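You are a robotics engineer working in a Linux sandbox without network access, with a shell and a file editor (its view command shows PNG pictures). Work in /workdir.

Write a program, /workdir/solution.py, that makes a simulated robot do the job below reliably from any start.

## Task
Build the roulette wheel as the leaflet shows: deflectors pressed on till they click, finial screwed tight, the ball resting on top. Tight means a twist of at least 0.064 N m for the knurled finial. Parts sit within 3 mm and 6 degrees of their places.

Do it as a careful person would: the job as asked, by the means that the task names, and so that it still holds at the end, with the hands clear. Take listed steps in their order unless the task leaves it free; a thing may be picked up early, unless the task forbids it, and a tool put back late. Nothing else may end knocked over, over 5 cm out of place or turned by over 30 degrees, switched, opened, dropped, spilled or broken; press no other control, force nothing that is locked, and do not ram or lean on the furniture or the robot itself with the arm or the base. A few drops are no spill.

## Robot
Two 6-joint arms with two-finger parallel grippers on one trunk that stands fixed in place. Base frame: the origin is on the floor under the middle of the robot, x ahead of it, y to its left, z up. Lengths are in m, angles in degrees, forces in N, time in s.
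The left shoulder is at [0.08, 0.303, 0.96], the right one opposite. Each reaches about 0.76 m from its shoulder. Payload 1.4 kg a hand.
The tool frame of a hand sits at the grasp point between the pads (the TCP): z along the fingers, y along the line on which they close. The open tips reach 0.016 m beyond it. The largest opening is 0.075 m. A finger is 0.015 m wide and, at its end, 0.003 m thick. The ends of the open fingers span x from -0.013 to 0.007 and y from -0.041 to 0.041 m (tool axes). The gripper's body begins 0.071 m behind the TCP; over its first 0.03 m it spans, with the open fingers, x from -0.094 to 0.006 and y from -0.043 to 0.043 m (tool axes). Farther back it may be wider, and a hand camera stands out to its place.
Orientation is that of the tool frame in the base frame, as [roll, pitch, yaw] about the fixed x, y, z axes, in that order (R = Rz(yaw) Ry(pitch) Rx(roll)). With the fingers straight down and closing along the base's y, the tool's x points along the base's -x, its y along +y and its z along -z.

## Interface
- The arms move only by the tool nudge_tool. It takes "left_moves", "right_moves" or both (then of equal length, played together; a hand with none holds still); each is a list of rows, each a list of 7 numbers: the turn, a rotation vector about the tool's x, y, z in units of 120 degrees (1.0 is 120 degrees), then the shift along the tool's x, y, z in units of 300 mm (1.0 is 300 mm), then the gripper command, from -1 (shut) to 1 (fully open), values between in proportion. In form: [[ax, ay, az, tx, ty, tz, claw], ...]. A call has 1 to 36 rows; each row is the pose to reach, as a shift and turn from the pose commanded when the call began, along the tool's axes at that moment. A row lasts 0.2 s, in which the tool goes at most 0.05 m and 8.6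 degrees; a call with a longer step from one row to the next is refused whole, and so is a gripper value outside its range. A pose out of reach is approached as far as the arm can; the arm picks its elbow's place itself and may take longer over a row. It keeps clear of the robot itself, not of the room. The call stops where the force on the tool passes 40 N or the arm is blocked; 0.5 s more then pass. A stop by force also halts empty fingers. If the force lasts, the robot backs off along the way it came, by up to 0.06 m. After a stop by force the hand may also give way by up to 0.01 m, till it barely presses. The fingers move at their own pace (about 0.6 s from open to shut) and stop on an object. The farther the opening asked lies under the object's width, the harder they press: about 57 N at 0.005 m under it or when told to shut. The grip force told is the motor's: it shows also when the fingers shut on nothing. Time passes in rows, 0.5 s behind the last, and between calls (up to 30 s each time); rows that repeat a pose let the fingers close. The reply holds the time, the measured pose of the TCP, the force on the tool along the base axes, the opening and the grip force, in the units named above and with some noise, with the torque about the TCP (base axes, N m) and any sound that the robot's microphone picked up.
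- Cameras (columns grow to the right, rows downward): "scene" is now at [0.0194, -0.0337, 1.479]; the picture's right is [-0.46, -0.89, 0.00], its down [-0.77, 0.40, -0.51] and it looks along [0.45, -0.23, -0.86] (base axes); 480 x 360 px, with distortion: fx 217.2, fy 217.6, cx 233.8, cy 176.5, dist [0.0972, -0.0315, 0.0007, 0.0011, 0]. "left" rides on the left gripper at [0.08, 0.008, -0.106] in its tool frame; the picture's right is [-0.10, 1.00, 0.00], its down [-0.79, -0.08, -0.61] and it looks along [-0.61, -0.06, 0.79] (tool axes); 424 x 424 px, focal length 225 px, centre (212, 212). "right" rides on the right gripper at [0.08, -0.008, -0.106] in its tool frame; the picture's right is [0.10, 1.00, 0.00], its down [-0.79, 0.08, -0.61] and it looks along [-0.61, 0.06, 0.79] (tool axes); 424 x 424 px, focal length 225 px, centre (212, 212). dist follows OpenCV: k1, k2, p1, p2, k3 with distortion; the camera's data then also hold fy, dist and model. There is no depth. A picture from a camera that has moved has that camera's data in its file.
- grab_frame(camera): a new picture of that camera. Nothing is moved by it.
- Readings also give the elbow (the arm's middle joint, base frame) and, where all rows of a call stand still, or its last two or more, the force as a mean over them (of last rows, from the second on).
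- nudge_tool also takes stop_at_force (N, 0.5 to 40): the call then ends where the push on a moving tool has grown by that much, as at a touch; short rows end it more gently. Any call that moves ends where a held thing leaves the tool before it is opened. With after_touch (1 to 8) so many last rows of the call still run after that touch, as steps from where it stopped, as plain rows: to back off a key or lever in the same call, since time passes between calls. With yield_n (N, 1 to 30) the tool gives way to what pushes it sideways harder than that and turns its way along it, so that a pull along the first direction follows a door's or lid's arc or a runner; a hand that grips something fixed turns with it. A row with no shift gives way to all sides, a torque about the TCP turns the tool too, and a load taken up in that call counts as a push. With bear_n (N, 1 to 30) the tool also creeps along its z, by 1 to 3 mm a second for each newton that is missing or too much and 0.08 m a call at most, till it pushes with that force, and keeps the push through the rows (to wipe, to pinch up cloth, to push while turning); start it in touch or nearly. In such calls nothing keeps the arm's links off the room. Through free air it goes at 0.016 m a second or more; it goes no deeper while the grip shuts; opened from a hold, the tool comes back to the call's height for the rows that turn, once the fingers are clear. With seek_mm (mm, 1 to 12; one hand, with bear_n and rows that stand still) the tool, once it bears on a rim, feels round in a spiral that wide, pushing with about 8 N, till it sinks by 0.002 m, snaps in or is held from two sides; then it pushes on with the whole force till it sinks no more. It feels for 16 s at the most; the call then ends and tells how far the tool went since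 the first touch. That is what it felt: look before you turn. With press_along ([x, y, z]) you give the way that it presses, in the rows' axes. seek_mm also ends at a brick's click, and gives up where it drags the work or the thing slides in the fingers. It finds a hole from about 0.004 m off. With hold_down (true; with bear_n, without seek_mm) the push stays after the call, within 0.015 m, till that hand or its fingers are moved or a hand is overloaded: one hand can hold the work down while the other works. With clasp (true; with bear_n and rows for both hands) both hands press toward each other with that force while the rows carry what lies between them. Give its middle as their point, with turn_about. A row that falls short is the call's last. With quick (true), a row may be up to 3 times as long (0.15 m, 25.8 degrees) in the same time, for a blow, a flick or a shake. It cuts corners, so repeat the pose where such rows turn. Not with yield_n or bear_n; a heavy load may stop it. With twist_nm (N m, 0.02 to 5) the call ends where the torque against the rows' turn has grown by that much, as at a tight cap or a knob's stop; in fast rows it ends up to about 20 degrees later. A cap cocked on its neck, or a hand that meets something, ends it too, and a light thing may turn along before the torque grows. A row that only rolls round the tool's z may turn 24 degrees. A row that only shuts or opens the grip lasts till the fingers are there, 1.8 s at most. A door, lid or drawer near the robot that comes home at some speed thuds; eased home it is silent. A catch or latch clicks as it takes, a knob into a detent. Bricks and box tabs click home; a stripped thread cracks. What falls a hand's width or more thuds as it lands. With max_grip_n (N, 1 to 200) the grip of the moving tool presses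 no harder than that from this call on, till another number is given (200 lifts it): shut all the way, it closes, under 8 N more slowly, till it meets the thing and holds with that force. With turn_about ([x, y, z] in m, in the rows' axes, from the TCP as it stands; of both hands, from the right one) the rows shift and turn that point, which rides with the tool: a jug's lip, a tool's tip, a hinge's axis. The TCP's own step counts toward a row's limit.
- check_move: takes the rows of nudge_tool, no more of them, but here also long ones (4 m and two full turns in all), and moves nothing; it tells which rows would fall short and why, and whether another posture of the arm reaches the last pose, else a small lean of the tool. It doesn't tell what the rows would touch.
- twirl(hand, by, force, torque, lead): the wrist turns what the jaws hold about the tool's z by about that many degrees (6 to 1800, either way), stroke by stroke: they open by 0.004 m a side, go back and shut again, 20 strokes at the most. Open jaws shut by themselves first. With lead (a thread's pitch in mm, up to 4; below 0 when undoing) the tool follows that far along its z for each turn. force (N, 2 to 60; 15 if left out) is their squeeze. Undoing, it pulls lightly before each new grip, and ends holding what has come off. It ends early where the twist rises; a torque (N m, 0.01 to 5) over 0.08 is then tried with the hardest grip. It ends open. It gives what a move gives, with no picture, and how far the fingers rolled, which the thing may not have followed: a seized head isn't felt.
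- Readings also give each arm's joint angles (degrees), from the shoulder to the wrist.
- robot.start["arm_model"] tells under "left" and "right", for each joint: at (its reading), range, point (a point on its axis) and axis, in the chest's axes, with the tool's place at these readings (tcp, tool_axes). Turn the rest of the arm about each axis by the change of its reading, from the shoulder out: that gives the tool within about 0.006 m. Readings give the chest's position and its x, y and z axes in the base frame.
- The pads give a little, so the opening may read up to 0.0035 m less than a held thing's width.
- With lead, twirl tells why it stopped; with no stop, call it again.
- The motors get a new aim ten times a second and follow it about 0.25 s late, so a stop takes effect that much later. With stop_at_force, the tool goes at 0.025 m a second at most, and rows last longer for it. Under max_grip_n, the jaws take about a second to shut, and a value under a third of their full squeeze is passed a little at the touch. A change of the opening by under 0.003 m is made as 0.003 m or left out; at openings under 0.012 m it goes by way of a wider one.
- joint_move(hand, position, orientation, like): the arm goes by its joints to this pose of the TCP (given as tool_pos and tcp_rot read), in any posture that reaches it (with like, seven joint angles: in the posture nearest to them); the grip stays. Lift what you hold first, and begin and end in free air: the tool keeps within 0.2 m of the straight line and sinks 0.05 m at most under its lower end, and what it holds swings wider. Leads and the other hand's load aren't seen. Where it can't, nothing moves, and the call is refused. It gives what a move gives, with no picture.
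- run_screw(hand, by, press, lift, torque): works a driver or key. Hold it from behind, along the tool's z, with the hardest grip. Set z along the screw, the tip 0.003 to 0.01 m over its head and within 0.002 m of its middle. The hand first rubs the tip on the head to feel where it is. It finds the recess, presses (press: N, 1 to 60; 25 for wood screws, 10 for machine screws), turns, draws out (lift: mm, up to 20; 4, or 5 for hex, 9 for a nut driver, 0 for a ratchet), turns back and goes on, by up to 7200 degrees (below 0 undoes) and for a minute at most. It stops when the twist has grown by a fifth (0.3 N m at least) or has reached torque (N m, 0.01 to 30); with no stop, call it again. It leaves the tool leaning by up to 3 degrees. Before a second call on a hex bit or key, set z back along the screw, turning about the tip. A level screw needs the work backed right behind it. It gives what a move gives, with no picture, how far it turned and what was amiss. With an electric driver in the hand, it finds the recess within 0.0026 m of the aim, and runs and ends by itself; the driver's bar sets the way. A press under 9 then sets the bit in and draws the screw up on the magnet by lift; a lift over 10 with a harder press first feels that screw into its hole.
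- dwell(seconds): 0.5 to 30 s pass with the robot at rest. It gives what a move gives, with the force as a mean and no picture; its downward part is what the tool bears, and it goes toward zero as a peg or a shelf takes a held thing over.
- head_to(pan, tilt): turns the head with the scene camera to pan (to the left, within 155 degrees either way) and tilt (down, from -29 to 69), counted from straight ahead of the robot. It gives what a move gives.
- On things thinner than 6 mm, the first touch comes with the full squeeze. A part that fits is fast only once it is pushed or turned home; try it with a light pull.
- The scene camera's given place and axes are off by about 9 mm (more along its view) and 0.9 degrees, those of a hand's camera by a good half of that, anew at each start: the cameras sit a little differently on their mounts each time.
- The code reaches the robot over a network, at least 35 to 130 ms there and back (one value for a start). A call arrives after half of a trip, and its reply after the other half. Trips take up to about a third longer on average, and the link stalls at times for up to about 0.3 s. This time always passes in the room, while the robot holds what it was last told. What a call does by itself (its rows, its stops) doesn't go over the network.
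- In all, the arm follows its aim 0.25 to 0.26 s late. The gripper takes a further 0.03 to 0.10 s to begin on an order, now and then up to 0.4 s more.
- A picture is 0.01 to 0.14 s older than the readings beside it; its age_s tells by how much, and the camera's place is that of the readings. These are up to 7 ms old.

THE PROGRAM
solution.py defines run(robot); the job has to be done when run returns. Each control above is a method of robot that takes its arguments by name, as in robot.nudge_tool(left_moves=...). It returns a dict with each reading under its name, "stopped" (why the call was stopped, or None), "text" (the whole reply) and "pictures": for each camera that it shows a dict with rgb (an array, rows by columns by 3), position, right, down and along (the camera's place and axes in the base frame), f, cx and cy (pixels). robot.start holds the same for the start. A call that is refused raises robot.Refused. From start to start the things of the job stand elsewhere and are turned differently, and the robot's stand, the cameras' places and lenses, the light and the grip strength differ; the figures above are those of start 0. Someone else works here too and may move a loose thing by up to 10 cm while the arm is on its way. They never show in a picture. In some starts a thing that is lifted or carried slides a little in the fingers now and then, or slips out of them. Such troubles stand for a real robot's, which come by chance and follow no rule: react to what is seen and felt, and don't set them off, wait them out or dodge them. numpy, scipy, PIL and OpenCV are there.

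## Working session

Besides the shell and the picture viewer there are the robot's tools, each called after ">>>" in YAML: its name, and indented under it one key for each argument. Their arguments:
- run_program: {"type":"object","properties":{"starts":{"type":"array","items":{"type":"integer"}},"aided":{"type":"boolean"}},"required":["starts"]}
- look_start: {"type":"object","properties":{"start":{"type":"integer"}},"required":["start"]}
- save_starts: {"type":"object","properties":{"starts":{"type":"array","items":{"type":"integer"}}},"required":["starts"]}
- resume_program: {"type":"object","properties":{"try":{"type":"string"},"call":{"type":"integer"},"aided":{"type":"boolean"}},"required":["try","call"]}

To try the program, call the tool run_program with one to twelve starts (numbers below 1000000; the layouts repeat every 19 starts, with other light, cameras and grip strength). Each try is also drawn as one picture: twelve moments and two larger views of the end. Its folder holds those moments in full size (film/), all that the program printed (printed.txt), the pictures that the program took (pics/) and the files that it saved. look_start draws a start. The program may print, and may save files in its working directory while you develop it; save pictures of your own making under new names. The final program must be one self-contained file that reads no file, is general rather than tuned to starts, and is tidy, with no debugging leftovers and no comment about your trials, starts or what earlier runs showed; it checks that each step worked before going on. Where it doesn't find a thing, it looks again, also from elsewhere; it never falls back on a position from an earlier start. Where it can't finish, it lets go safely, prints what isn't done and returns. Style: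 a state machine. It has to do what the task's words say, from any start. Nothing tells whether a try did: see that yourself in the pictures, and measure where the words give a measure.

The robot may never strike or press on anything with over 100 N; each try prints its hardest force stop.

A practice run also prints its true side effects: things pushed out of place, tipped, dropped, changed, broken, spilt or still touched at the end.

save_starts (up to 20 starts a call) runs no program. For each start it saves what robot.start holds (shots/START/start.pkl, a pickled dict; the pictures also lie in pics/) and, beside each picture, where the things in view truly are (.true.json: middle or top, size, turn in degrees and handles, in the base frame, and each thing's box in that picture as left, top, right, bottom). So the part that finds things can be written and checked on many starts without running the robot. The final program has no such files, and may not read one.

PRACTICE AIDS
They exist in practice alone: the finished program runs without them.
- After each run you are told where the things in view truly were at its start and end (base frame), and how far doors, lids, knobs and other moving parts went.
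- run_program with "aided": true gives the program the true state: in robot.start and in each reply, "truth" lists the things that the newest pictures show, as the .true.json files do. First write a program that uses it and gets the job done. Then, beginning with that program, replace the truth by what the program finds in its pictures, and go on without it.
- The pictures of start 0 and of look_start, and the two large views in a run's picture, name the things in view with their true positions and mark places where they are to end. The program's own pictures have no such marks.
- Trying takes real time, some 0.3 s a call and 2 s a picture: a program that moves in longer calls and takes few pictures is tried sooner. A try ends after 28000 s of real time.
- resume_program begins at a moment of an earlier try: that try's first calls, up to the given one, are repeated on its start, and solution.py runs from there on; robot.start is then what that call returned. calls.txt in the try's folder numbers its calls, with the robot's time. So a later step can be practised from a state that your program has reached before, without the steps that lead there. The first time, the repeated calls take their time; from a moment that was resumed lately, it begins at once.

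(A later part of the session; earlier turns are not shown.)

```bash
cd /workdir; cat $(ls -d runs/*_start4 | tail -1)/printed.txt | cut -c1-210
```

```text
arrive cmd [0. 0. 0.] at [ 0.2 -0.1  6.2] rot [ 0.2 -0.3 -0.2] F [ 1.6 -0.7  1.5] [-0.02, 0.07, 0.01] None 4.5
hold cmd [0. 0. 0.] at [0.1 0.3 6.2] rot [ 0.2 -0.3 -0.2] F [-0.1 -0.2  0.5] [0.03, 0.03, 0.03] None 5.3
hold cmd [0. 0. 0.] at [0.  0.3 6.1] rot [ 0.2 -0.3 -0.2] F [ 0.6 -1.2  0.7] [-0.04, -0.01, 0.03] None 6.1
hold cmd [0. 0. 0.] at [0.  0.3 6.1] rot [ 0.2 -0.3 -0.2] F [0.9 0.  0.5] [-0.02, -0.01, -0.02] None 6.9
ax0 cmd [0.5 0.  0. ] at [-0.6 -0.4  3.4] rot [ 0.1 -0.1 -0.2] F [-0.2 -0.4  0.3] [0.01, 0.01, -0.04] None 7.7
ax0 cmd [1. 0. 0.] at [-1.2  0.5  2.9] rot [ 0.1  0.  -0.1] F [-2.7 -1.2  0.1] [-0.01, 0.04, 0.03] None 8.5
ax0 cmd [1.5 0.  0. ] at [-0.8 -0.2  1.6] rot [ 0.1  0.1 -0.2] F [-1.6 -1.1  0.3] [0.01, 0.04, 0.0] None 9.2
ax0 cmd [2. 0. 0.] at [ 0.9 -0.5  1.6] rot [ 0.1  0.  -0.3] F [-1.7  0.1 -0.3] [-0.01, 0.02, 0.02] None 10.0
ax0 cmd [3. 0. 0.] at [ 2.5 -0.5  1.7] rot [ 0.1 -0.1 -0.4] F [-4.1 -1.7  0. ] [0.0, 0.01, -0.03] None 10.8
ax0 cmd [4. 0. 0.] at [3.  0.1 1.6] rot [ 0.2 -0.2 -0.3] F [-1.  -0.5 -0.2] [-0.01, -0.01, 0.0] None 11.6
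ax0 cmd [3.5 0.  0. ] at [3.  0.1 1.6] rot [ 0.2 -0.2 -0.3] F [-1.9 -0.5 -0.5] [0.0, 0.0, -0.02] None 12.4
ax0 cmd [3. 0. 0.] at [2.8 1.7 2. ] rot [ 0.2 -0.2 -0.1] F [0.9 0.5 0.1] [-0.02, 0.0, 0.01] None 13.2
ax0 cmd [2. 0. 0.] at [3.1 0.7 2.2] rot [ 0.2 -0.2 -0.2] F [0.  0.6 1.2] [-0.02, 0.0, 0.02] None 14.0
ax0 cmd [1. 0. 0.] at [ 0.8  0.2 -0.3] rot [ 0.   0.2 -0.2] F [ 1.3 -0.5 -0.3] [-0.01, 0.0, 0.04] None 14.8
ax0 cmd [0. 0. 0.] at [-1.1 -0.5 -2.1] rot [-0.1  0.4 -0.2] F [ 0.8 -0.1 -0.4] [0.0, 0.04, 0.01] None 15.6
ax1 cmd [0.  0.5 0. ] at [-1.3 -0.2 -2.2] rot [-0.1  0.4 -0.2] F [ 1.5  0.3 -0.2] [0.0, 0.02, 0.01] None 16.3
ax1 cmd [0. 1. 0.] at [-1.3 -0.2 -2.2] rot [-0.1  0.4 -0.2] F [ 1.3  1.2 -0.8] [0.04, 0.0, -0.02] None 17.1
ax1 cmd [0.  1.5 0. ] at [-1.4  0.5 -2.4] rot [-0.1  0.4 -0.2] F [ 1.   0.2 -0.7] [0.01, 0.0, 0.06] None 17.9
ax1 cmd [0. 2. 0.] at [-1.5  0.8 -2.4] rot [-0.1  0.4 -0.2] F [-0.6  0.   0.4] [-0.01, -0.01, 0.0] None 18.7
ax1 cmd [0. 3. 0.] at [-1.4  1.6 -1.9] rot [ 0.   0.4 -0.1] F [-0.7 -0.7  0.3] [-0.01, -0.01, 0.01] None 19.5
ax1 cmd [0. 4. 0.] at [-1.4  1.7 -1.8] rot [ 0.   0.4 -0.1] F [-0.7 -0.9 -0.1] [0.0, -0.01, 0.0] None 20.3
ax1 cmd [0.  3.5 0. ] at [-1.4  1.7 -1.8] rot [ 0.   0.4 -0.1] F [-0.7  0.  -0.5] [0.01, -0.01, -0.01] None 21.1
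ax1 cmd [0. 3. 0.] at [-1.3  1.6 -1.6] rot [ 0.1  0.3 -0.1] F [ 0.  -1.1 -1.1] [-0.05, -0.02, 0.0] None 21.8
ax1 cmd [0. 2. 0.] at [-1.2  1.2 -1.8] rot [ 0.   0.4 -0.1] F [-0.2  0.1 -0.6] [0.02, -0.01, 0.02] None 22.6
ax1 cmd [0. 1. 0.] at [-1.1  0.7 -1.7] rot [ 0.   0.4 -0.1] F [ 0.6 -0.4  0. ] [-0.04, 0.04, -0.01] None 23.4
ax1 cmd [0. 0. 0.] at [-0.9  0.3 -1.5] rot [ 0.1  0.3 -0.2] F [ 0.2  0.  -0.5] [-0.02, 0.01, 0.0] None 24.2
ax2 cmd [0.  0.  0.5] at [-0.9  0.3 -1.6] rot [ 0.1  0.3 -0.2] F [ 0.   0.5 -0.2] [0.01, -0.01, -0.01] None 25.0
ax2 cmd [0. 0. 1.] at [-1.1  0.2 -1.6] rot [ 0.   0.4 -0.2] F [-0.7  0.1 -0.8] [0.03, 0.02, 0.03] None 25.8
ax2 cmd [0.  0.  1.5] at [-1.1  0.3 -1.6] rot [ 0.   0.4 -0.2] F [ 0.4 -0.6 -0.8] [-0.01, 0.01, -0.01] None 26.6
ax2 cmd [0. 0. 2.] at [-1.3  1.  -1.4] rot [ 0.   0.4 -0.1] F [-2.3 -1.5  0.3] [0.02, 0.01, 0.03] None 27.3
ax2 cmd [0. 0. 3.] at [-1.6 -0.1 -1.1] rot [-0.   0.6 -0.2] F [-0.2  0.  -1. ] [0.0, 0.04, 0.02] None 28.1
ax2 cmd [0. 0. 4.] at [-1.6 -0.1 -1.2] rot [-0.   0.6 -0.2] F [-0.2  0.1 -0.4] [0.01, -0.02, 0.0] None 28.9
ax2 cmd [0.  0.  3.5] at [-1.6 -0.1 -1.1] rot [-0.   0.6 -0.2] F [-0.2  0.6 -1.2] [0.02, 0.01, 0.0] None 29.7
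ax2 cmd [0. 0. 3.] at [-1.6 -0.1 -1.1] rot [-0.   0.6 -0.2] F [-0.1 -0.3 -1.2] [0.01, 0.01, 0.03] None 30.5
ax2 cmd [0. 0. 2.] at [-1.6 -0.1 -1. ] rot [ 0.   0.5 -0.2] F [ 1.2  1.2 -0.2] [-0.01, 0.02, -0.02] None 31.3
ax2 cmd [0. 0. 1.] at [-1.6  0.  -1.1] rot [ 0.   0.5 -0.2] F [0.3 0.7 0. ] [-0.01, 0.01, -0.03] None 32.1
ax2 cmd [0. 0. 0.] at [-1.5  0.1 -1.1] rot [ 0.   0.5 -0.2] F [ 1.2 -1.   0.4] [-0.02, 0.01, 0.02] None 32.9
to [5, 3, -4] cmd [ 6.5  2.9 -2.9] at [5.6 3.  0.1] rot [ 0.2 -0.1 -0.2] F [-2.2 -1.1 -0.8] [0.02, -0.03, -0.01] None 33.6
  fix cmd [ 6.   2.9 -6.2] at [ 4.6  2.9 -5.6] rot [ 0.1  0.3 -0.2] F [-1.3  0.1 -0.2] [0.0, 0.01, 0.04] None 34.4
  fix cmd [ 6.3  3.  -4.9] at [ 4.2  3.7 -5.5] rot [-0.   0.3 -0.2] F [-1.8 -1.7  0. ] [-0.05, -0.05, -0.01] None 35.2
  fix cmd [ 7.   2.4 -3.7] at [ 5.4  2.3 -4.5] rot [ 0.1  0.3 -0.2] F [-0.2 -0.6 -0.8] [0.01, -0.04, 0.01] None 36.0
  fix cmd [ 6.7  3.  -3.3] at [ 5.4  3.3 -3.7] rot [ 0.1  0.2 -0.1] F [-0.7 -0.2 -1.1] [0.01, -0.06, 0.04] None 36.8
to [0, 0, 0] cmd [ 1.3 -0.3  0.4] at [ 1.   0.5 -1. ] rot [ 0.1  0.3 -0.2] F [ 4.3  1.4 -1.1] [-0.06, 0.0, -0.02] None 37.6
  fix cmd [ 0.5 -0.7  1.2] at [ 0.7  0.5 -1.5] rot [ 0.   0.4 -0.2] F [0.7 0.6 0.2] [0.0, 0.04, -0.04] None 38.4
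  fix cmd [-0.1 -1.1  2.4] at [-0.3  0.2 -0.2] rot [ 0.   0.4 -0.2] F [ 0.7 -0.2 -0.8] [-0.02, 0.01, 0.0] None 39.3
  fix cmd [ 0.1 -1.3  2.6] at [-0.3  0.2 -0.2] rot [ 0.   0.4 -0.2] F [ 1.3  1.  -0.2] [-0.01, -0.01, 0.0] None 40.1
  fix cmd [ 0.4 -1.4  2.7] at [-0.4  0.4  0.6] rot [-0.   0.3 -0.2] F [-0.2  0.   0. ] [-0.02, 0.01, 0.03] None 40.9
to [1, -1, 0] cmd [ 1.8 -2.8  2.1] at [-0.2 -1.   0.3] rot [-0.1  0.4 -0.3] F [ 0.   0.2 -0.5] [-0.02, -0.01, 0.0] None 41.7
  fix cmd [ 2.7 -2.8  1.9] at [ 0.2 -1.8  0.3] rot [-0.1  0.4 -0.3] F [-0.1 -0.7  0.1] [-0.04, -0.02, -0.01] None 42.5
  fix cmd [ 3.4 -2.2  1.6] at [ 0.2 -1.6  0.3] rot [-0.1  0.4 -0.3] F [-1.3  0.5  0.1] [0.01, 0.02, -0.03] None 43.3
  fix cmd [ 4.  -1.7  1.4] at [ 3.5 -0.4  3. ] rot [ 0.1 -0.1 -0.3] F [-2.5 -0.3 -0.2] [0.02, -0.02, 0.02] None 44.0
  fix cmd [ 2.  -2.2 -1. ] at [ 1.3 -0.7  0.7] rot [ 0.1  0.  -0.2] F [2.8 1.  0.3] [-0.02, 0.02, 0.04] None 44.8
down cmd [  0.   0. -30.] at [  1.8   0.6 -24.3] rot [ 0.3 -0.4 -0.1] F [ 0.4 -0.1  0.2] [0.01, 0.02, 0.02] None 46.8
down cmd [  0.   0. -40.] at [  0.6   0.8 -35.5] rot [ 0.2 -0.3  0. ] F [-2.4 -1.3  1.5] [0.0, -0.03, 0.02] None 48.2
down cmd [  0.   0. -44.] at [  1.1   0.7 -39.5] rot [ 0.2 -0.3 -0.1] F [ 0.5 -0.2  0. ] [-0.02, 0.02, 0.0] None 49.2
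down cmd [  0.   0. -47.] at [  0.9   0.5 -43. ] rot [ 0.2 -0.3 -0.1] F [0.1 0.6 0.5] [-0.01, 0.02, 0.0] None 50.2
down cmd [  0.   0. -50.] at [  0.6   1.2 -45.5] rot [ 0.3 -0.4  0. ] F [1.1 0.8 0.8] [-0.01, -0.01, 0.02] None 51.2
down cmd [  0.   0. -53.] at [  0.4   0.4 -49.3] rot [ 0.2 -0.3 -0.1] F [-0.4 -0.6  0. ] [0.01, 0.07, 0.0] None 52.1
down cmd [  0.   0. -56.] at [  0.8   0.4 -50.7] rot [ 0.2 -0.3 -0.1] F [-1.7 -0.7  3. ] [-0.01, 0.0, -0.01] None 53.1
down cmd [  0.   0. -59.] at [  0.8   0.2 -50.9] rot [ 0.2 -0.3 -0.1] F [-0.8  0.3  2.7] [-0.04, 0.04, 0.03] None 54.1
down cmd [  0.   0. -62.] at [  0.9   0.1 -51. ] rot [ 0.2 -0.3 -0.1] F [-2.4  0.   4.1] [-0.01, 0.01, -0.02] None 55.1
right cmd [ 0.5 -0.1  0.7] err mm [ 0.8  0.2 13.9] rot err [ 0.2 -0.3 -0.1] F [-2.2 -0.7  6.1] q [21.  52.2  0.  84.3 18.1 90.4  1. ] None [] 56.1
down cmd [  0.   0. -65.] at [  0.8   0.2 -51.1] rot [ 0.2 -0.3 -0.1] F [-2.2 -0.7  6.1] [-0.02, 0.05, -0.03] None 56.1
down cmd [  0.   0. -59.] at [  0.9   0.2 -50.8] rot [ 0.2 -0.3 -0.1] F [-1.7 -1.   3.4] [-0.02, -0.05, -0.03] None 57.3
down cmd [  0.   0. -53.] at [  0.9   0.2 -50.6] rot [ 0.2 -0.3 -0.1] F [-0.4 -0.4  0.3] [0.0, 0.03, 0.0] None 58.5
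down cmd [  0.   0. -47.] at [  0.3   0.7 -50.4] rot [ 0.2 -0.3 -0.1] F [ 0.3  0.8 -0.7] [0.02, -0.04, 0.01] None 59.6
down cmd [  0.   0. -30.] at [ -2.   -0.7 -35.2] rot [-0.   0.3 -0.1] F [0.1 0.4 0. ] [-0.02, -0.02, 0.01] None 61.2
right cmd [ 0.5 -0.1  0.7] err mm [-0.3  0.3 30. ] rot err [ 0.2 -0.2 -0.1] F [1.2 0.2 0.1] q [21.1 50.3  0.  83.9 20.7 90.4  1. ] stopped in row 2 (right hand): the force on the tool changed by as much as was 
stop 3 cmd [  0.   0. -65.] at [ -0.3   0.3 -35. ] rot [ 0.2 -0.2 -0.1] F [1.2 0.2 0.1] [-0.02, 0.04, 0.0] stopped in row 2 (right hand): the force on the tool changed by as much as was asked; the commanded pos

  still cmd [ -0.3   0.3 -35. ] at [ -0.3   0.2 -35.2] rot [ 0.1 -0.1 -0.1] F [-0.8  0.4  0.4] [-0.02, -0.05, 0.0] None 63.4
  up cmd [  0.   0. -25.] at [ -2.9  -1.1 -31.5] rot [-0.1  0.6 -0.1] F [ 0.2 -1.  -0.4] [0.01, -0.03, 0.0] None 64.2
right cmd [ 0.5 -0.1  0.7] err mm [ 1.2 -0.2 14.6] rot err [ 0.2 -0.3 -0.2] F [1.  0.8 0.6] q [20.9 52.2  0.  84.2 18.2 90.4  1. ] stopped in row 9 (right hand): the force on the tool changed by as much as was 
stop 6 cmd [  0.   0. -65.] at [  1.2  -0.2 -50.4] rot [ 0.2 -0.3 -0.2] F [1.  0.8 0.6] [-0.02, 0.01, 0.01] stopped in row 9 (right hand): the force on the tool changed by as much as was asked; the commanded po

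  still cmd [  1.2  -0.2 -50.4] at [  0.7   0.8 -50.3] rot [ 0.1 -0.4  0. ] F [ 0.3 -0.9  0.1] [-0.03, -0.02, -0.01] None 68.0
  up cmd [  0.   0. -25.] at [ -3.7  -1.  -30.5] rot [-0.1  0.3 -0.1] F [ 1.3  0.2 -0.3] [0.02, -0.03, 0.0] None 68.8
right cmd [ 0.5 -0.1  0.7] err mm [-0.3  0.5 13.8] rot err [ 0.1 -0.3  0. ] F [-2.6 -2.5  6.8] q [21.1 52.2  0.  84.5 18.1 90.5  1. ] None [] 71.1
stop 12 cmd [  0.   0. -65.] at [ -0.3   0.5 -51.2] rot [ 0.1 -0.3  0. ] F [-2.6 -2.5  6.8] [-0.04, 0.01, 0.06] None 71.1

  still cmd [ -0.3   0.5 -51.2] at [ -0.3   0.5 -51.1] rot [ 0.1 -0.3  0. ] F [-3.8 -0.8  6. ] [-0.01, 0.01, 0.01] None 72.3
right cmd [ 0.5 -0.1  0.8] err mm [ -4.7  -1.2 -21.5] rot err [-0.2  0.7  0. ] F [ 3.   0.1 -1.3] q [21.1 51.3  0.  84.6 19.8 90.5  1. ] None [] 73.1
  up cmd [  0.   0. -25.] at [ -4.7  -1.2 -46.5] rot [-0.2  0.7  0. ] F [ 3.   0.1 -1.3] [0.01, 0.02, -0.01] None 73.1
near cmd [  0.   0. -45.] at [  0.2   0.  -50.8] rot [ 0.1 -0.4 -0.1] F [-3.3 -1.1  5.5] [-0.05, 0.02, 0.03] None 73.9
bear cmd [  0.   0. -45.] at [  0.4   0.1 -51. ] rot [-0.  -0.  -0.1] F [-4.8 -2.5  5.9] [-0.01, -0.05, -0.03] None 77.7
clock: 77.7
left_tool_pos: [0.3146, 0.35, 0.9709]
left_tcp_rot: [179.3, -0.4, -179.9]
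left_force: [0.3, 0.0, 1.1]
left_mean force: [0.13, -0.12, 0.05]
left_ft_torque: [-0.04, 0.02, 0.0]
left_gripper_width: 0.075
left_gripper_force: 0.1
left_joint angles: [-9.1, 7.0, 0.0, 99.3, 74.0, 90.7, -9.0]
left_elbow: [0.111, 0.3078, 1.2218]
right_tool_pos: [0.5304, -0.1199, 0.749]
right_tcp_rot: [180.0, 25.0, -160.1]
right_force: [-4.8, -2.5, 5.9]
right_mean force: [-4.89, -2.02, 5.87]
right_ft_torque: [-0.01, -0.05, -0.03]
right_gripper_width: 0.0
right_gripper_force: 40.5
right_joint angles: [21.0, 52.5, 0.0, 83.8, 18.8, 90.5, 1.0]
right_elbow: [0.274, -0.2181, 1.1212]
right joints allow a turn about the tool's z of: [120.0, -120.0]
chest position: [-0.0003, -0.0001, 0.9602]
chest axes: [[1.0, 0.0, 0.0002], [0.0, 1.0, 0.0], [-0.0002, 0.0, 1.0]]
head pan, tilt: [-28.9, 56.1]
still cmd [  0.4   0.1 -51. ] at [  0.4   0.  -51. ] rot [-0.   0.1 -0.1] F [-5.5 -2.4  7.1] [-0.04, -0.03, 0.04] None 78.9
right cmd [ 0.5 -0.1  0.8] err mm [ -0.9  -2.1 -20.4] rot err [-0.2  0.5 -0.2] F [ 1.2  0.8 -0.7] q [20.9 48.9  0.  82.6 24.1 90.5  1. ] None [] 79.8
up cmd [0. 0. 0.] at [ -0.9  -2.1 -20.4] rot [-0.2  0.5 -0.2] F [ 1.2  0.8 -0.7] [0.01, -0.01, -0.03] None 79.8
```

```bash
cd /workdir; ls; ls dev runs; cat layouts.txt | head -120
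```

```text
dev
layouts.txt
pics
runs
shots
solution.py
start0
dev:
bowl_fit.pkl
bowlba.py
data.py
e1.py
e2.py
e3.py
e4.py
e5.py
e6.py
edges.py
errfit.py
grip_fit.pkl
grip_obs.pkl
gripba.py
gripba2.py
kin.py
lib0.py
t2.py
t3.py
t4.py
t_kin.py

runs:
002_start1
003_start0
004_start0
005_start3
006_start0
007_start1
008_start0
008_start2
008_start5
008_start8
009_start4
--- 0 [-27.3, 59.6] [0.3164, 0.3472, 0.9707] [0.1586, -0.5402, 1.0134] [0.0, -0.0, 0.9599]
  roulette bowl        [0.434, -0.383, 0.797] [0.278, 0.278, 0.124] yaw -90.0 tilt 0 
  white spacer         [0.35, -0.636, 0.741] [0.022, 0.022, 0.012] yaw 166.0 tilt 0 
  ball bearing         [0.315, -0.682, 0.74] [0.03, 0.03, 0.01] yaw -172.0 tilt 0 
  numbered wheel       [0.505, -0.65, 0.752] [0.17, 0.17, 0.034] yaw -94.0 tilt 0 
  wooden cone          [0.319, -0.162, 0.749] [0.098, 0.098, 0.028] yaw -94.0 tilt 0 
  brass turret         [0.41, -0.05, 0.747] [0.036, 0.036, 0.025] yaw 104.0 tilt 0 
  cross handle         [0.44, -0.15, 0.74] [0.071, 0.071, 0.011] yaw 177.0 tilt 0 
  red collar           [0.562, -0.026, 0.738] [0.02, 0.02, 0.007] yaw -53.0 tilt 0 
  roulette ball        [0.35, -0.57, 0.753] [0.016, 0.016, 0.016] yaw -119.0 tilt 0 
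  knurled finial       [0.581, -0.119, 0.747] [0.026, 0.026, 0.024] yaw -111.0 tilt 0 
  diamond deflector    [0.468, -0.038, 0.74] [0.025, 0.012, 0.01] yaw 63.0 tilt 0 
  diamond deflector    [0.504, 0.044, 0.74] [0.025, 0.012, 0.01] yaw 151.0 tilt 0 
  ball stand           [0.35, -0.57, 0.741] [0.032, 0.032, 0.012] yaw -119.0 tilt 0 
  brown chip carrier   [0.556, 0.67, 0.87] [0.166, 0.11, 0.271] yaw -60.0 tilt 0 {'handles': [[0.556, 0.67, 1.0]]}
--- 1 [-33.4, 50.5] [0.3171, 0.3484, 0.9717] [0.2485, -0.3834, 0.9726] [-0.0001, 0.0, 0.96]
  roulette bowl        [0.393, -0.383, 0.797] [0.278, 0.278, 0.124] yaw -93.0 tilt 0 
  white spacer         [0.325, -0.644, 0.741] [0.022, 0.022, 0.012] yaw -124.0 tilt 0 
  numbered wheel       [0.45, -0.681, 0.752] [0.17, 0.17, 0.034] yaw -89.0 tilt 0 
  wooden cone          [0.556, -0.096, 0.755] [0.098, 0.098, 0.028] yaw 133.0 tilt 7 
  brass turret         [0.492, 0.017, 0.747] [0.036, 0.036, 0.025] yaw -102.0 tilt 0 
  cross handle         [0.532, -0.16, 0.741] [0.071, 0.071, 0.011] yaw -102.0 tilt 0 
  red collar           [0.507, 0.053, 0.738] [0.02, 0.02, 0.007] yaw 150.0 tilt 0 
  roulette ball        [0.262, -0.577, 0.753] [0.016, 0.016, 0.016] yaw -104.0 tilt 0 
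  knurled finial       [0.385, -0.049, 0.747] [0.026, 0.026, 0.024] yaw -178.0 tilt 0 
  diamond deflector    [0.459, -0.181, 0.74] [0.025, 0.012, 0.01] yaw -84.0 tilt 0 
  diamond deflector    [0.411, -0.189, 0.74] [0.025, 0.012, 0.01] yaw -124.0 tilt 0 
  diamond deflector    [0.393, 0.051, 0.74] [0.025, 0.012, 0.01] yaw 53.0 tilt 0 
  diamond deflector    [0.374, -0.143, 0.74] [0.025, 0.012, 0.01] yaw 102.0 tilt 0 
  ball stand           [0.262, -0.577, 0.741] [0.032, 0.032, 0.012] yaw -104.0 tilt 0 
  price card           [0.528, 0.625, 0.96] [0.07, 0.032, 0.04] yaw -62.0 tilt 0 
  brown chip carrier   [0.506, 0.67, 0.87] [0.166, 0.11, 0.271] yaw -60.0 tilt 0 {'handles': [[0.506, 0.67, 1.0]]}
--- 2 [8.7, 60.0] [0.2934, 0.2641, 1.0299] [0.2944, -0.413, 0.9707] [0.0001, -0.0, 0.9599]
  roulette bowl        [0.535, 0.002, 0.797] [0.278, 0.278, 0.124] yaw -45.0 tilt 0 
  white spacer         [0.703, -0.256, 0.741] [0.022, 0.022, 0.012] yaw 141.0 tilt 0 
  ball bearing         [0.602, -0.245, 0.74] [0.03, 0.03, 0.01] yaw 100.0 tilt 0 
  numbered wheel       [0.789, -0.128, 0.752] [0.17, 0.17, 0.034] yaw -52.0 tilt 0 
  wooden cone          [0.316, 0.107, 0.749] [0.098, 0.098, 0.028] yaw -19.0 tilt 0 
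  brass turret         [0.508, 0.237, 0.747] [0.036, 0.036, 0.025] yaw -134.0 tilt 0 
  cross handle         [0.447, 0.208, 0.74] [0.071, 0.071, 0.011] yaw -48.0 tilt 0 
  red collar           [0.393, 0.105, 0.738] [0.02, 0.02, 0.007] yaw -134.0 tilt 0 
  roulette ball        [0.672, -0.194, 0.753] [0.016, 0.016, 0.016] yaw -46.0 tilt 0 
  knurled finial       [0.272, 0.349, 0.747] [0.026, 0.026, 0.024] yaw -32.0 tilt 0 
  diamond deflector    [0.389, 0.294, 0.74] [0.025, 0.012, 0.01] yaw 169.0 tilt 0 
  diamond deflector    [0.406, 0.15, 0.74] [0.025, 0.012, 0.01] yaw 99.0 tilt 0 
  diamond deflector    [0.287, 0.235, 0.74] [0.025, 0.012, 0.01] yaw -167.0 tilt 0 
  diamond deflector    [0.353, 0.249, 0.74] [0.025, 0.012, 0.01] yaw 111.0 tilt 0 
  roulette leaflet     [0.68, 0.302, 0.868] [0.42, 0.193, 0.265] yaw -47.0 tilt 0 
--- 3 [-42.1, 52.9] [0.3155, 0.347, 0.971] [0.3044, -0.338, 1.0011] [0.0, -0.0001, 0.96]
  roulette bowl        [0.367, -0.317, 0.797] [0.278, 0.278, 0.124] yaw -92.0 tilt 0 
  white spacer         [0.429, -0.496, 0.741] [0.022, 0.022, 0.012] yaw -48.0 tilt 0 
  numbered wheel       [0.429, -0.66, 0.752] [0.17, 0.17, 0.034] yaw -112.0 tilt 0 
  wooden cone          [0.346, -0.102, 0.755] [0.098, 0.098, 0.028] yaw -86.0 tilt 7 
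  brass turret         [0.571, -0.101, 0.747] [0.036, 0.036, 0.025] yaw -62.0 tilt 0 
  cross handle         [0.421, -0.065, 0.74] [0.071, 0.071, 0.011] yaw -60.0 tilt 0 
  red collar           [0.575, -0.143, 0.738] [0.02, 0.02, 0.007] yaw 55.0 tilt 0 
  roulette ball        [0.258, -0.502, 0.753] [0.016, 0.016, 0.016] yaw -112.0 tilt 0 
  knurled finial       [0.258, -0.124, 0.747] [0.026, 0.026, 0.024] yaw 122.0 tilt 0 
  diamond deflector    [0.368, -0.144, 0.74] [0.025, 0.012, 0.01] yaw -157.0 tilt 0 
  diamond deflector    [0.44, 0.014, 0.74] [0.025, 0.012, 0.01] yaw -98.0 tilt 0 
  diamond deflector    [0.384, 0.105, 0.74] [0.025, 0.012, 0.01] yaw 0.0 tilt 0 
  diamond deflector    [0.541, -0.01, 0.74] [0.025, 0.012, 0.01] yaw 96.0 tilt 0 
  ball stand           [0.258, -0.502, 0.741] [0.032, 0.032, 0.012] yaw -112.0 tilt 0 
  roulette leaflet     [0.696, -0.4, 0.868] [0.42, 0.193, 0.265] yaw -93.0 tilt 0 
  brown chip carrier   [0.506, 0.72, 0.87] [0.166, 0.11, 0.271] yaw -60.0 tilt 0 {'handles': [[0.506, 0.72, 1.0]]}
--- 4 [-28.9, 56.1] [0.3147, 0.35, 0.9708] [0.2695, -0.2879, 1.0031] [-0.0001, -0.0001, 0.9602]
  roulette bowl        [0.363, -0.339, 0.797] [0.278, 0.278, 0.124] yaw -93.0 tilt 0 
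  white spacer         [0.286, -0.638, 0.741] [0.022, 0.022, 0.012] yaw -160.0 tilt 0 
  ball bearing         [0.267, -0.579, 0.74] [0.03, 0.03, 0.01] yaw -45.0 tilt 0 
  numbered wheel       [0.463, -0.694, 0.752] [0.17, 0.17, 0.034] yaw -60.0 tilt 0 
  wooden cone          [0.464, -0.06, 0.749] [0.098, 0.098, 0.028] yaw -73.0 tilt 0 
  brass turret         [0.315, -0.086, 0.747] [0.036, 0.036, 0.025] yaw -178.0 tilt 0 
  cross handle         [0.594, -0.045, 0.74] [0.071, 0.071, 0.011] yaw 119.0 tilt 0 
  red collar           [0.44, 0.036, 0.738] [0.02, 0.02, 0.007] yaw -97.0 tilt 0 
  roulette ball        [0.295, -0.522, 0.753] [0.016, 0.016, 0.016] yaw -90.0 tilt 0 
  knurled finial       [0.497, -0.157, 0.747] [0.026, 0.026, 0.024] yaw -26.0 tilt 0 
  diamond deflector    [0.39, 0.034, 0.74] [0.025, 0.012, 0.01] yaw -121.0 tilt 0 
  diamond deflector    [0.365, -0.117, 0.74] [0.025, 0.012, 0.01] yaw -111.0 tilt 0 
  diamond deflector    [0.353, 0.169, 0.74] [0.025, 0.012, 0.01] yaw 51.0 tilt 0 
  diamond deflector    [0.406, 0.092, 0.74] [0.025, 0.012, 0.01] yaw 135.0 tilt 0 
  ball stand           [0.295, -0.522, 0.741] [0.032, 0.032, 0.012] yaw -90.0 tilt 0 
  brown chip carrier   [0.506, 0.72, 0.87] [0.166, 0.11, 0.271] yaw -60.0 tilt 0 {'handles': [[0.506, 0.72, 1.0]]}
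--- 5 [-30.5, 63.8] [0.3107, 0.368, 0.9707] [0.2817, -0.2758, 1.0268] [0.0001, -0.0001, 0.9599]
  roulette bowl        [0.373, -0.337, 0.797] [0.278, 0.278, 0.124] yaw -87.0 tilt 0 
  white spacer         [0.316, -0.609, 0.741] [0.022, 0.022, 0.012] yaw 71.0 tilt 0 
  ball bearing         [0.261, -0.614, 0.74] [0.03, 0.03, 0.01] yaw 134.0 tilt 0 
  numbered wheel       [0.497, -0.67, 0.752] [0.17, 0.17, 0.034] yaw -27.0 tilt 0 
  wooden cone          [0.412, -0.03, 0.749] [0.098, 0.098, 0.028] yaw 90.0 tilt 0 
  brass turret         [0.321, -0.115, 0.747] [0.036, 0.036, 0.025] yaw 167.0 tilt 0 
  cross handle         [0.449, 0.101, 0.74] [0.071, 0.071, 0.011] yaw 134.0 tilt 0 
  red collar           [0.434, -0.157, 0.738] [0.02, 0.02, 0.007] yaw 50.0 tilt 0 
  roulette ball        [0.325, -0.521, 0.753] [0.016, 0.016, 0.016] yaw -89.0 tilt 0 
  knurled finial       [0.56, 0.004, 0.747] [0.026, 0.026, 0.024] yaw 81.0 tilt 0 
  diamond deflector    [0.564, -0.089, 0.74] [0.025, 0.012, 0.01] yaw -168.0 tilt 0 
  diamond deflector    [0.558, -0.189, 0.74] [0.025, 0.012, 0.01] yaw -37.0 tilt 0 
  diamond deflector    [0.617, -0.031, 0.74] [0.025, 0.012, 0.01] yaw 94.0 tilt 0 
  diamond deflector    [0.558, -0.128, 0.74] [0.025, 0.012, 0.01] yaw 0.0 tilt 0 
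  ball stand           [0.325, -0.521, 0.741] [0.032, 0.032, 0.012] yaw -89.0 tilt 0 
  brown chip carrier   [0.506, 0.72, 0.87] [0.166, 0.11, 0.271] yaw -60.0 tilt 0 {'handles': [[0.506, 0.72, 1.0]]}
--- 6 [6.3, 54.1] [0.2966, 0.2601, 1.0174] [0.3047, -0.3851, 0.9709] [-0.0, 0.0001, 0.96]
  roulette bowl        [0.498, 0.032, 0.797] [0.278, 0.278, 0.124] yaw -45.0 tilt 0 
  white spacer         [0.548, -0.156, 0.741] [0.022, 0.022, 0.012] yaw -107.0 tilt 0 
  ball bearing         [0.607, -0.227, 0.74] [0.03, 0.03, 0.01] yaw 77.0 tilt 0 
  numbered wheel       [0.738, -0.073, 0.752] [0.17, 0.17, 0.034] yaw -43.0 tilt 0 
  wooden cone          [0.317, 0.171, 0.749] [0.098, 0.098, 0.028] yaw 38.0 tilt 0 
  brass turret         [0.245, 0.106, 0.747] [0.036, 0.036, 0.025] yaw 91.0 tilt 0 
  cross handle         [0.441, 0.263, 0.74] [0.071, 0.071, 0.011] yaw -38.0 tilt 0 
  red collar           [0.39, 0.316, 0.738] [0.02, 0.02, 0.007] yaw 74.0 tilt 0 
  knurled finial       [0.452, 0.38, 0.747] [0.026, 0.026, 0.024] yaw 109.0 tilt 0 
  diamond deflector    [0.312, 0.377, 0.74] [0.025, 0.012, 0.01] yaw 73.0 tilt 0 
  diamond deflector    [0.542, 0.225, 0.74] [0.025, 0.012, 0.01] yaw 100.0 tilt 0 
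  diamond deflector    [0.238, 0.391, 0.74] [0.025, 0.012, 0.01] yaw 163.0 tilt 0 
  diamond deflector    [0.27, 0.288, 0.74] [0.025, 0.012, 0.01] yaw -15.0 tilt 0 
--- 7 [6.9, 58.1] [0.3207, 0.2282, 0.9985] [0.2902, -0.4206, 0.9703] [-0.0002, 0.0002, 0.96]
  roulette bowl        [0.554, 0.01, 0.797] [0.278, 0.278, 0.124] yaw -48.0 tilt 0 
  white spacer         [0.586, -0.202, 0.741] [0.022, 0.022, 0.012] yaw 129.0 tilt 0 
  ball bearing         [0.623, -0.265, 0.74] [0.03, 0.03, 0.01] yaw -68.0 tilt 0 
  numbered wheel       [0.762, -0.201, 0.752] [0.17, 0.17, 0.034] yaw 44.0 tilt 0 
  wooden cone          [0.345, 0.119, 0.749] [0.098, 0.098, 0.028] yaw -50.0 tilt 0 
  brass turret         [0.316, 0.285, 0.747] [0.036, 0.036, 0.025] yaw 176.0 tilt 0 
```

```bash
cd /workdir; cat dev/lib0.py dev/kin.py dev/edges.py dev/data.py
```

```text
import math, pickle, time
import numpy as np, cv2
from scipy.spatial.transform import Rotation as Rot

def rpy(v): return Rot.from_euler('xyz', v, degrees=True).as_matrix()
def rotv(v): return Rot.from_rotvec(np.radians(v)).as_matrix()
def down(yaw=0.0, pitch=0.0):
    """fingers down; yaw=0: camera on the robot's side. pitch>0 tips fingers forward (away from camera)."""
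    return rotv([0,0,yaw]) @ rotv([0,-pitch,0]) @ rpy([180,0,180])

class Arm:
    def __init__(s, robot, side, log):
        s.r=robot; s.side=side; s.log=log; s.grip=1.0
        s.take(robot.start); s.cp=s.p.copy(); s.cR=s.R.copy()
    def take(s, rep):
        s.rep=rep
        s.p=np.array(rep[s.side+'_tool_pos']); s.R=rpy(rep[s.side+'_tcp_rot'])
        s.F=np.array(rep[s.side+'_force']); s.w=rep[s.side+'_gripper_width']
        s.q=np.array(rep[s.side+'_joint angles'])
    def rows(s, p, R, step=0.04, ang=7.5, grip=None, n=None):
        g=s.grip if grip is None else grip
        d=s.cR.T@(np.array(p)-s.cp); rv=Rot.from_matrix(s.cR.T@R).as_rotvec(degrees=True)
        n=n or max(1,math.ceil(np.linalg.norm(d)/step),math.ceil(np.linalg.norm(rv)/ang))
        return [list(rv*k/n/120)+list(d*k/n/0.3)+[g] for k in range(1,n+1)]
    def go(s, p, R=None, step=0.04, grip=None, hold=0, **kw):
        R=s.cR if R is None else R
        rows=s.rows(p,R,step,grip=grip); rows+= [rows[-1]]*hold
        if grip is not None: s.grip=grip
        rep=s.r.nudge_tool(**{s.side+'_moves':rows},**kw)
        s.take(rep); s.cp=np.array(p,float); s.cR=R
        s.log.append(('go',s.side,s.cp.copy(),s.cR.copy(),rep))
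        if rep['stopped'] or np.linalg.norm(s.p-s.cp)>0.012: print(s.side,'cmd',np.round(s.cp,4),'err mm',np.round((s.p-s.cp)*1e3,1),'rot err',np.round(Rot.from_matrix(s.R@s.cR.T).as_rotvec(degrees=True),1),'F',s.F,'q',s.q,rep['stopped'],list(rep.get('pictures',{})),rep['clock'])
        return rep
    def snap(s):
        rep=s.r.grab_frame(camera=s.side); s.log.append(('snap',s.side,s.cp.copy(),s.cR.copy(),rep)); return rep
class Kin:
    IDX=[0,1,3,4,5,6]
    def __init__(s, m, chest=(0,0,0.96)):
        i=s.IDX
        s.at=np.radians(np.array(m['at'])[i]); s.rng=np.radians(np.array(m['range'])[i])
        s.pt=np.array(m['point'])[i]+chest; s.ax=np.array(m['axis'])[i]; s.ax/=np.linalg.norm(s.ax,axis=1)[:,None]
        s.tcp=np.array(m['tcp'])+chest; s.R0=Rot.from_matrix(np.array(m['tool_axes']).T).as_matrix()
    def fk(s,q,full=False):
        R=np.eye(3); t=np.zeros(3); P=[];A=[]
        for k in range(6):
            P.append(R@s.pt[k]+t); A.append(R@s.ax[k])
            Rk=cv2.Rodrigues(s.ax[k]*(q[k]-s.at[k]))[0]
            t=t+R@(s.pt[k]-Rk@s.pt[k]); R=R@Rk
        p=R@s.tcp+t; Rt=R@s.R0
        if not full: return p,Rt
        P=np.array(P);A=np.array(A)
        return p,Rt,np.vstack([np.cross(A,p-P).T,A.T]),P
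    def ik(s,p,R,q0=None):
        if q0 is None:
            a=math.atan2(p[1]-s.pt[0][1],p[0]-s.pt[0][0])*s.ax[0][2]
            q0=np.array([a,0.5,1.4,1.0,1.57,0])
        q=q0.copy()
        for it in range(60):
            pp,RR,J,_=s.fk(q,True)
            e=np.r_[p-pp,cv2.Rodrigues(R@RR.T)[0].ravel()*0.3]; J[3:]*=0.3
            if np.linalg.norm(e)<1e-4: break
            dq=J.T@np.linalg.solve(J@J.T+1e-4*np.eye(6),e)
            q=np.clip(q+dq*min(1,0.4/np.abs(dq).max()),s.rng[:,0],s.rng[:,1])
        return q,np.linalg.norm(e)
CAM_P={'right':np.array([0.0795,-0.008,-0.1063]),'left':np.array([0.0795,0.008,-0.1058])}
def cam_nominal(side):
    s=1 if side=='right' else -1
    z=np.array([-0.6095,0.0598*s,0.7905]); z/=np.linalg.norm(z)
    x=np.array([0.0975*s,0.995,0]); x-=z*(x@z); x/=np.linalg.norm(x)
    return CAM_P[side],np.c_[x,np.cross(z,x),z]
def rv(v): return cv2.Rodrigues(np.asarray(v,float))[0]
def proj(P,cp,cR,f=225.1,c=211.5):
    X=(P-cp)@cR
    return X[...,:2]/X[...,2:]*f+c
def sample(img,uv):
    sh=uv.shape[:-1]; uv=uv.reshape(-1,2).astype(np.float32); n=len(uv); m=-n%1024
    uv=np.vstack([uv,np.zeros((m,2),np.float32)]).reshape(-1,1024,2)
    o=cv2.remap(img,uv,None,cv2.INTER_LINEAR,borderMode=cv2.BORDER_REPLICATE)
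    return o.reshape(n+m,-1)[:n].reshape(*sh,-1)
def edge_search(img,uv,nrm,r,sig=None,sign=None):
    """offset along nrm of the strongest nearby edge, and its strength"""
    s=np.arange(-r-1,r+1.01,0.25); t=np.c_[-nrm[:,1],nrm[:,0]]
    pr=sum(sample(img,uv[:,None]+s[None,:,None]*nrm[:,None]+k*t[:,None]) for k in(-1,0,1))/3
    d=pr[:,8:]-pr[:,:-8]; s=s[4:-4]
    g=np.linalg.norm(d,axis=2)
    if sign is not None: g=np.where((sign[:,None]*d.sum(2))<0,0,g)
    w=g*np.exp(-0.5*(s/(sig or r*0.7))**2)
    pk=np.zeros_like(g,bool); pk[:,1:-1]=(g[:,1:-1]>=g[:,:-2])&(g[:,1:-1]>g[:,2:])
    k=np.argmax(w*pk,1); i=np.arange(len(k)); ok=pk[i,k]; k=np.clip(k,2,len(s)-3)
    a,b,c=g[i,k-2],g[i,k],g[i,k+2]
    return s[k]+0.5*np.clip(0.5*(a-c)/np.minimum(a-2*b+c,-1e-6),-1,1),b*ok
def angle_field(img,sig,eps):
    gx=cv2.Sobel(img,cv2.CV_32F,1,0,scale=0.125); gy=cv2.Sobel(img,cv2.CV_32F,0,1,scale=0.125)
    xx=(gx*gx).sum(2); yy=(gy*gy).sum(2); xy=(gx*gy).sum(2)
    F=np.dstack([xx-yy,2*xy])/(cv2.GaussianBlur(xx+yy,(0,0),1.5)+eps**2)[...,None]
    return cv2.GaussianBlur(F,(0,0),sig)
FINGER=np.array([[6,-0.3,16],[6,2.8,16],[-6,-0.3,16],[-6,2.8,16],[6,23,-48],[6,23,-66],[6,3,-66],[-75,3,-66],[-60,23,-66]])*1e-3
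BODY=np.array([[x,y,z] for x in(6,-94) for y in(-46,46) for z in(-60,-100)])*1e-3
def grip_mask(cp,cR,w,pad=3):
    m=np.zeros((424,424),np.uint8)
    for P in [(FINGER+[0,w/2,0])*[1,s,1] for s in(1,-1)]+[BODY]:
        cv2.fillConvexPoly(m,cv2.convexHull(np.int32(np.round(proj(P,cp,cR)))),1)
    return cv2.dilate(m,np.ones((2*pad+1,2*pad+1),np.uint8))
def prep(rgb): return np.float32(rgb)
def circle(r,z,n,c=(0,0)):
    a=np.linspace(0,2*np.pi,n,endpoint=False)
    return np.c_[c[0]+r*np.cos(a),c[1]+r*np.sin(a),np.full(n,z)],np.c_[-np.sin(a),np.cos(a),0*a]
def normals(P,T,cp,cR):
    uv=proj(P,cp,cR); t=proj(P+T*1e-4,cp,cR)-uv; t/=np.linalg.norm(t,axis=1)[:,None]+1e-12; return uv,np.c_[t[:,1],-t[:,0]]
def free(mask,uv):
    i=np.int32(np.round(uv)); ok=(i.min(-1)>2)&(i.max(-1)<421); i=np.clip(i,0,423)
    return ok&(mask[i[...,1],i[...,0]]==0)
exec(open('/workdir/dev/lib0.py').read()); exec(open('/workdir/dev/kin.py').read())
def load(run):
    st,log=pickle.load(open(f'/workdir/runs/{run}/log.pkl','rb'))
    out=[]; last=None
    for l in log:
        if l[0]=='go': last=l
        else:
            side=l[1]; r=last[4]; pic=l[4]['pictures'][side]
            out.append(dict(side=side,rgb=pic['rgb'],pic=pic,p=np.array(r[side+'_tool_pos']),R=rpy(r[side+'_tcp_rot']),w=r[side+'_gripper_width'],q=np.radians(np.array(r[side+'_joint angles'])[Kin.IDX]),F=np.array(r[side+'_force']),T=np.array(r[side+'_ft_torque']),cp=l[2],cR=l[3],truth=l[4].get('truth')))
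    return st,out
```

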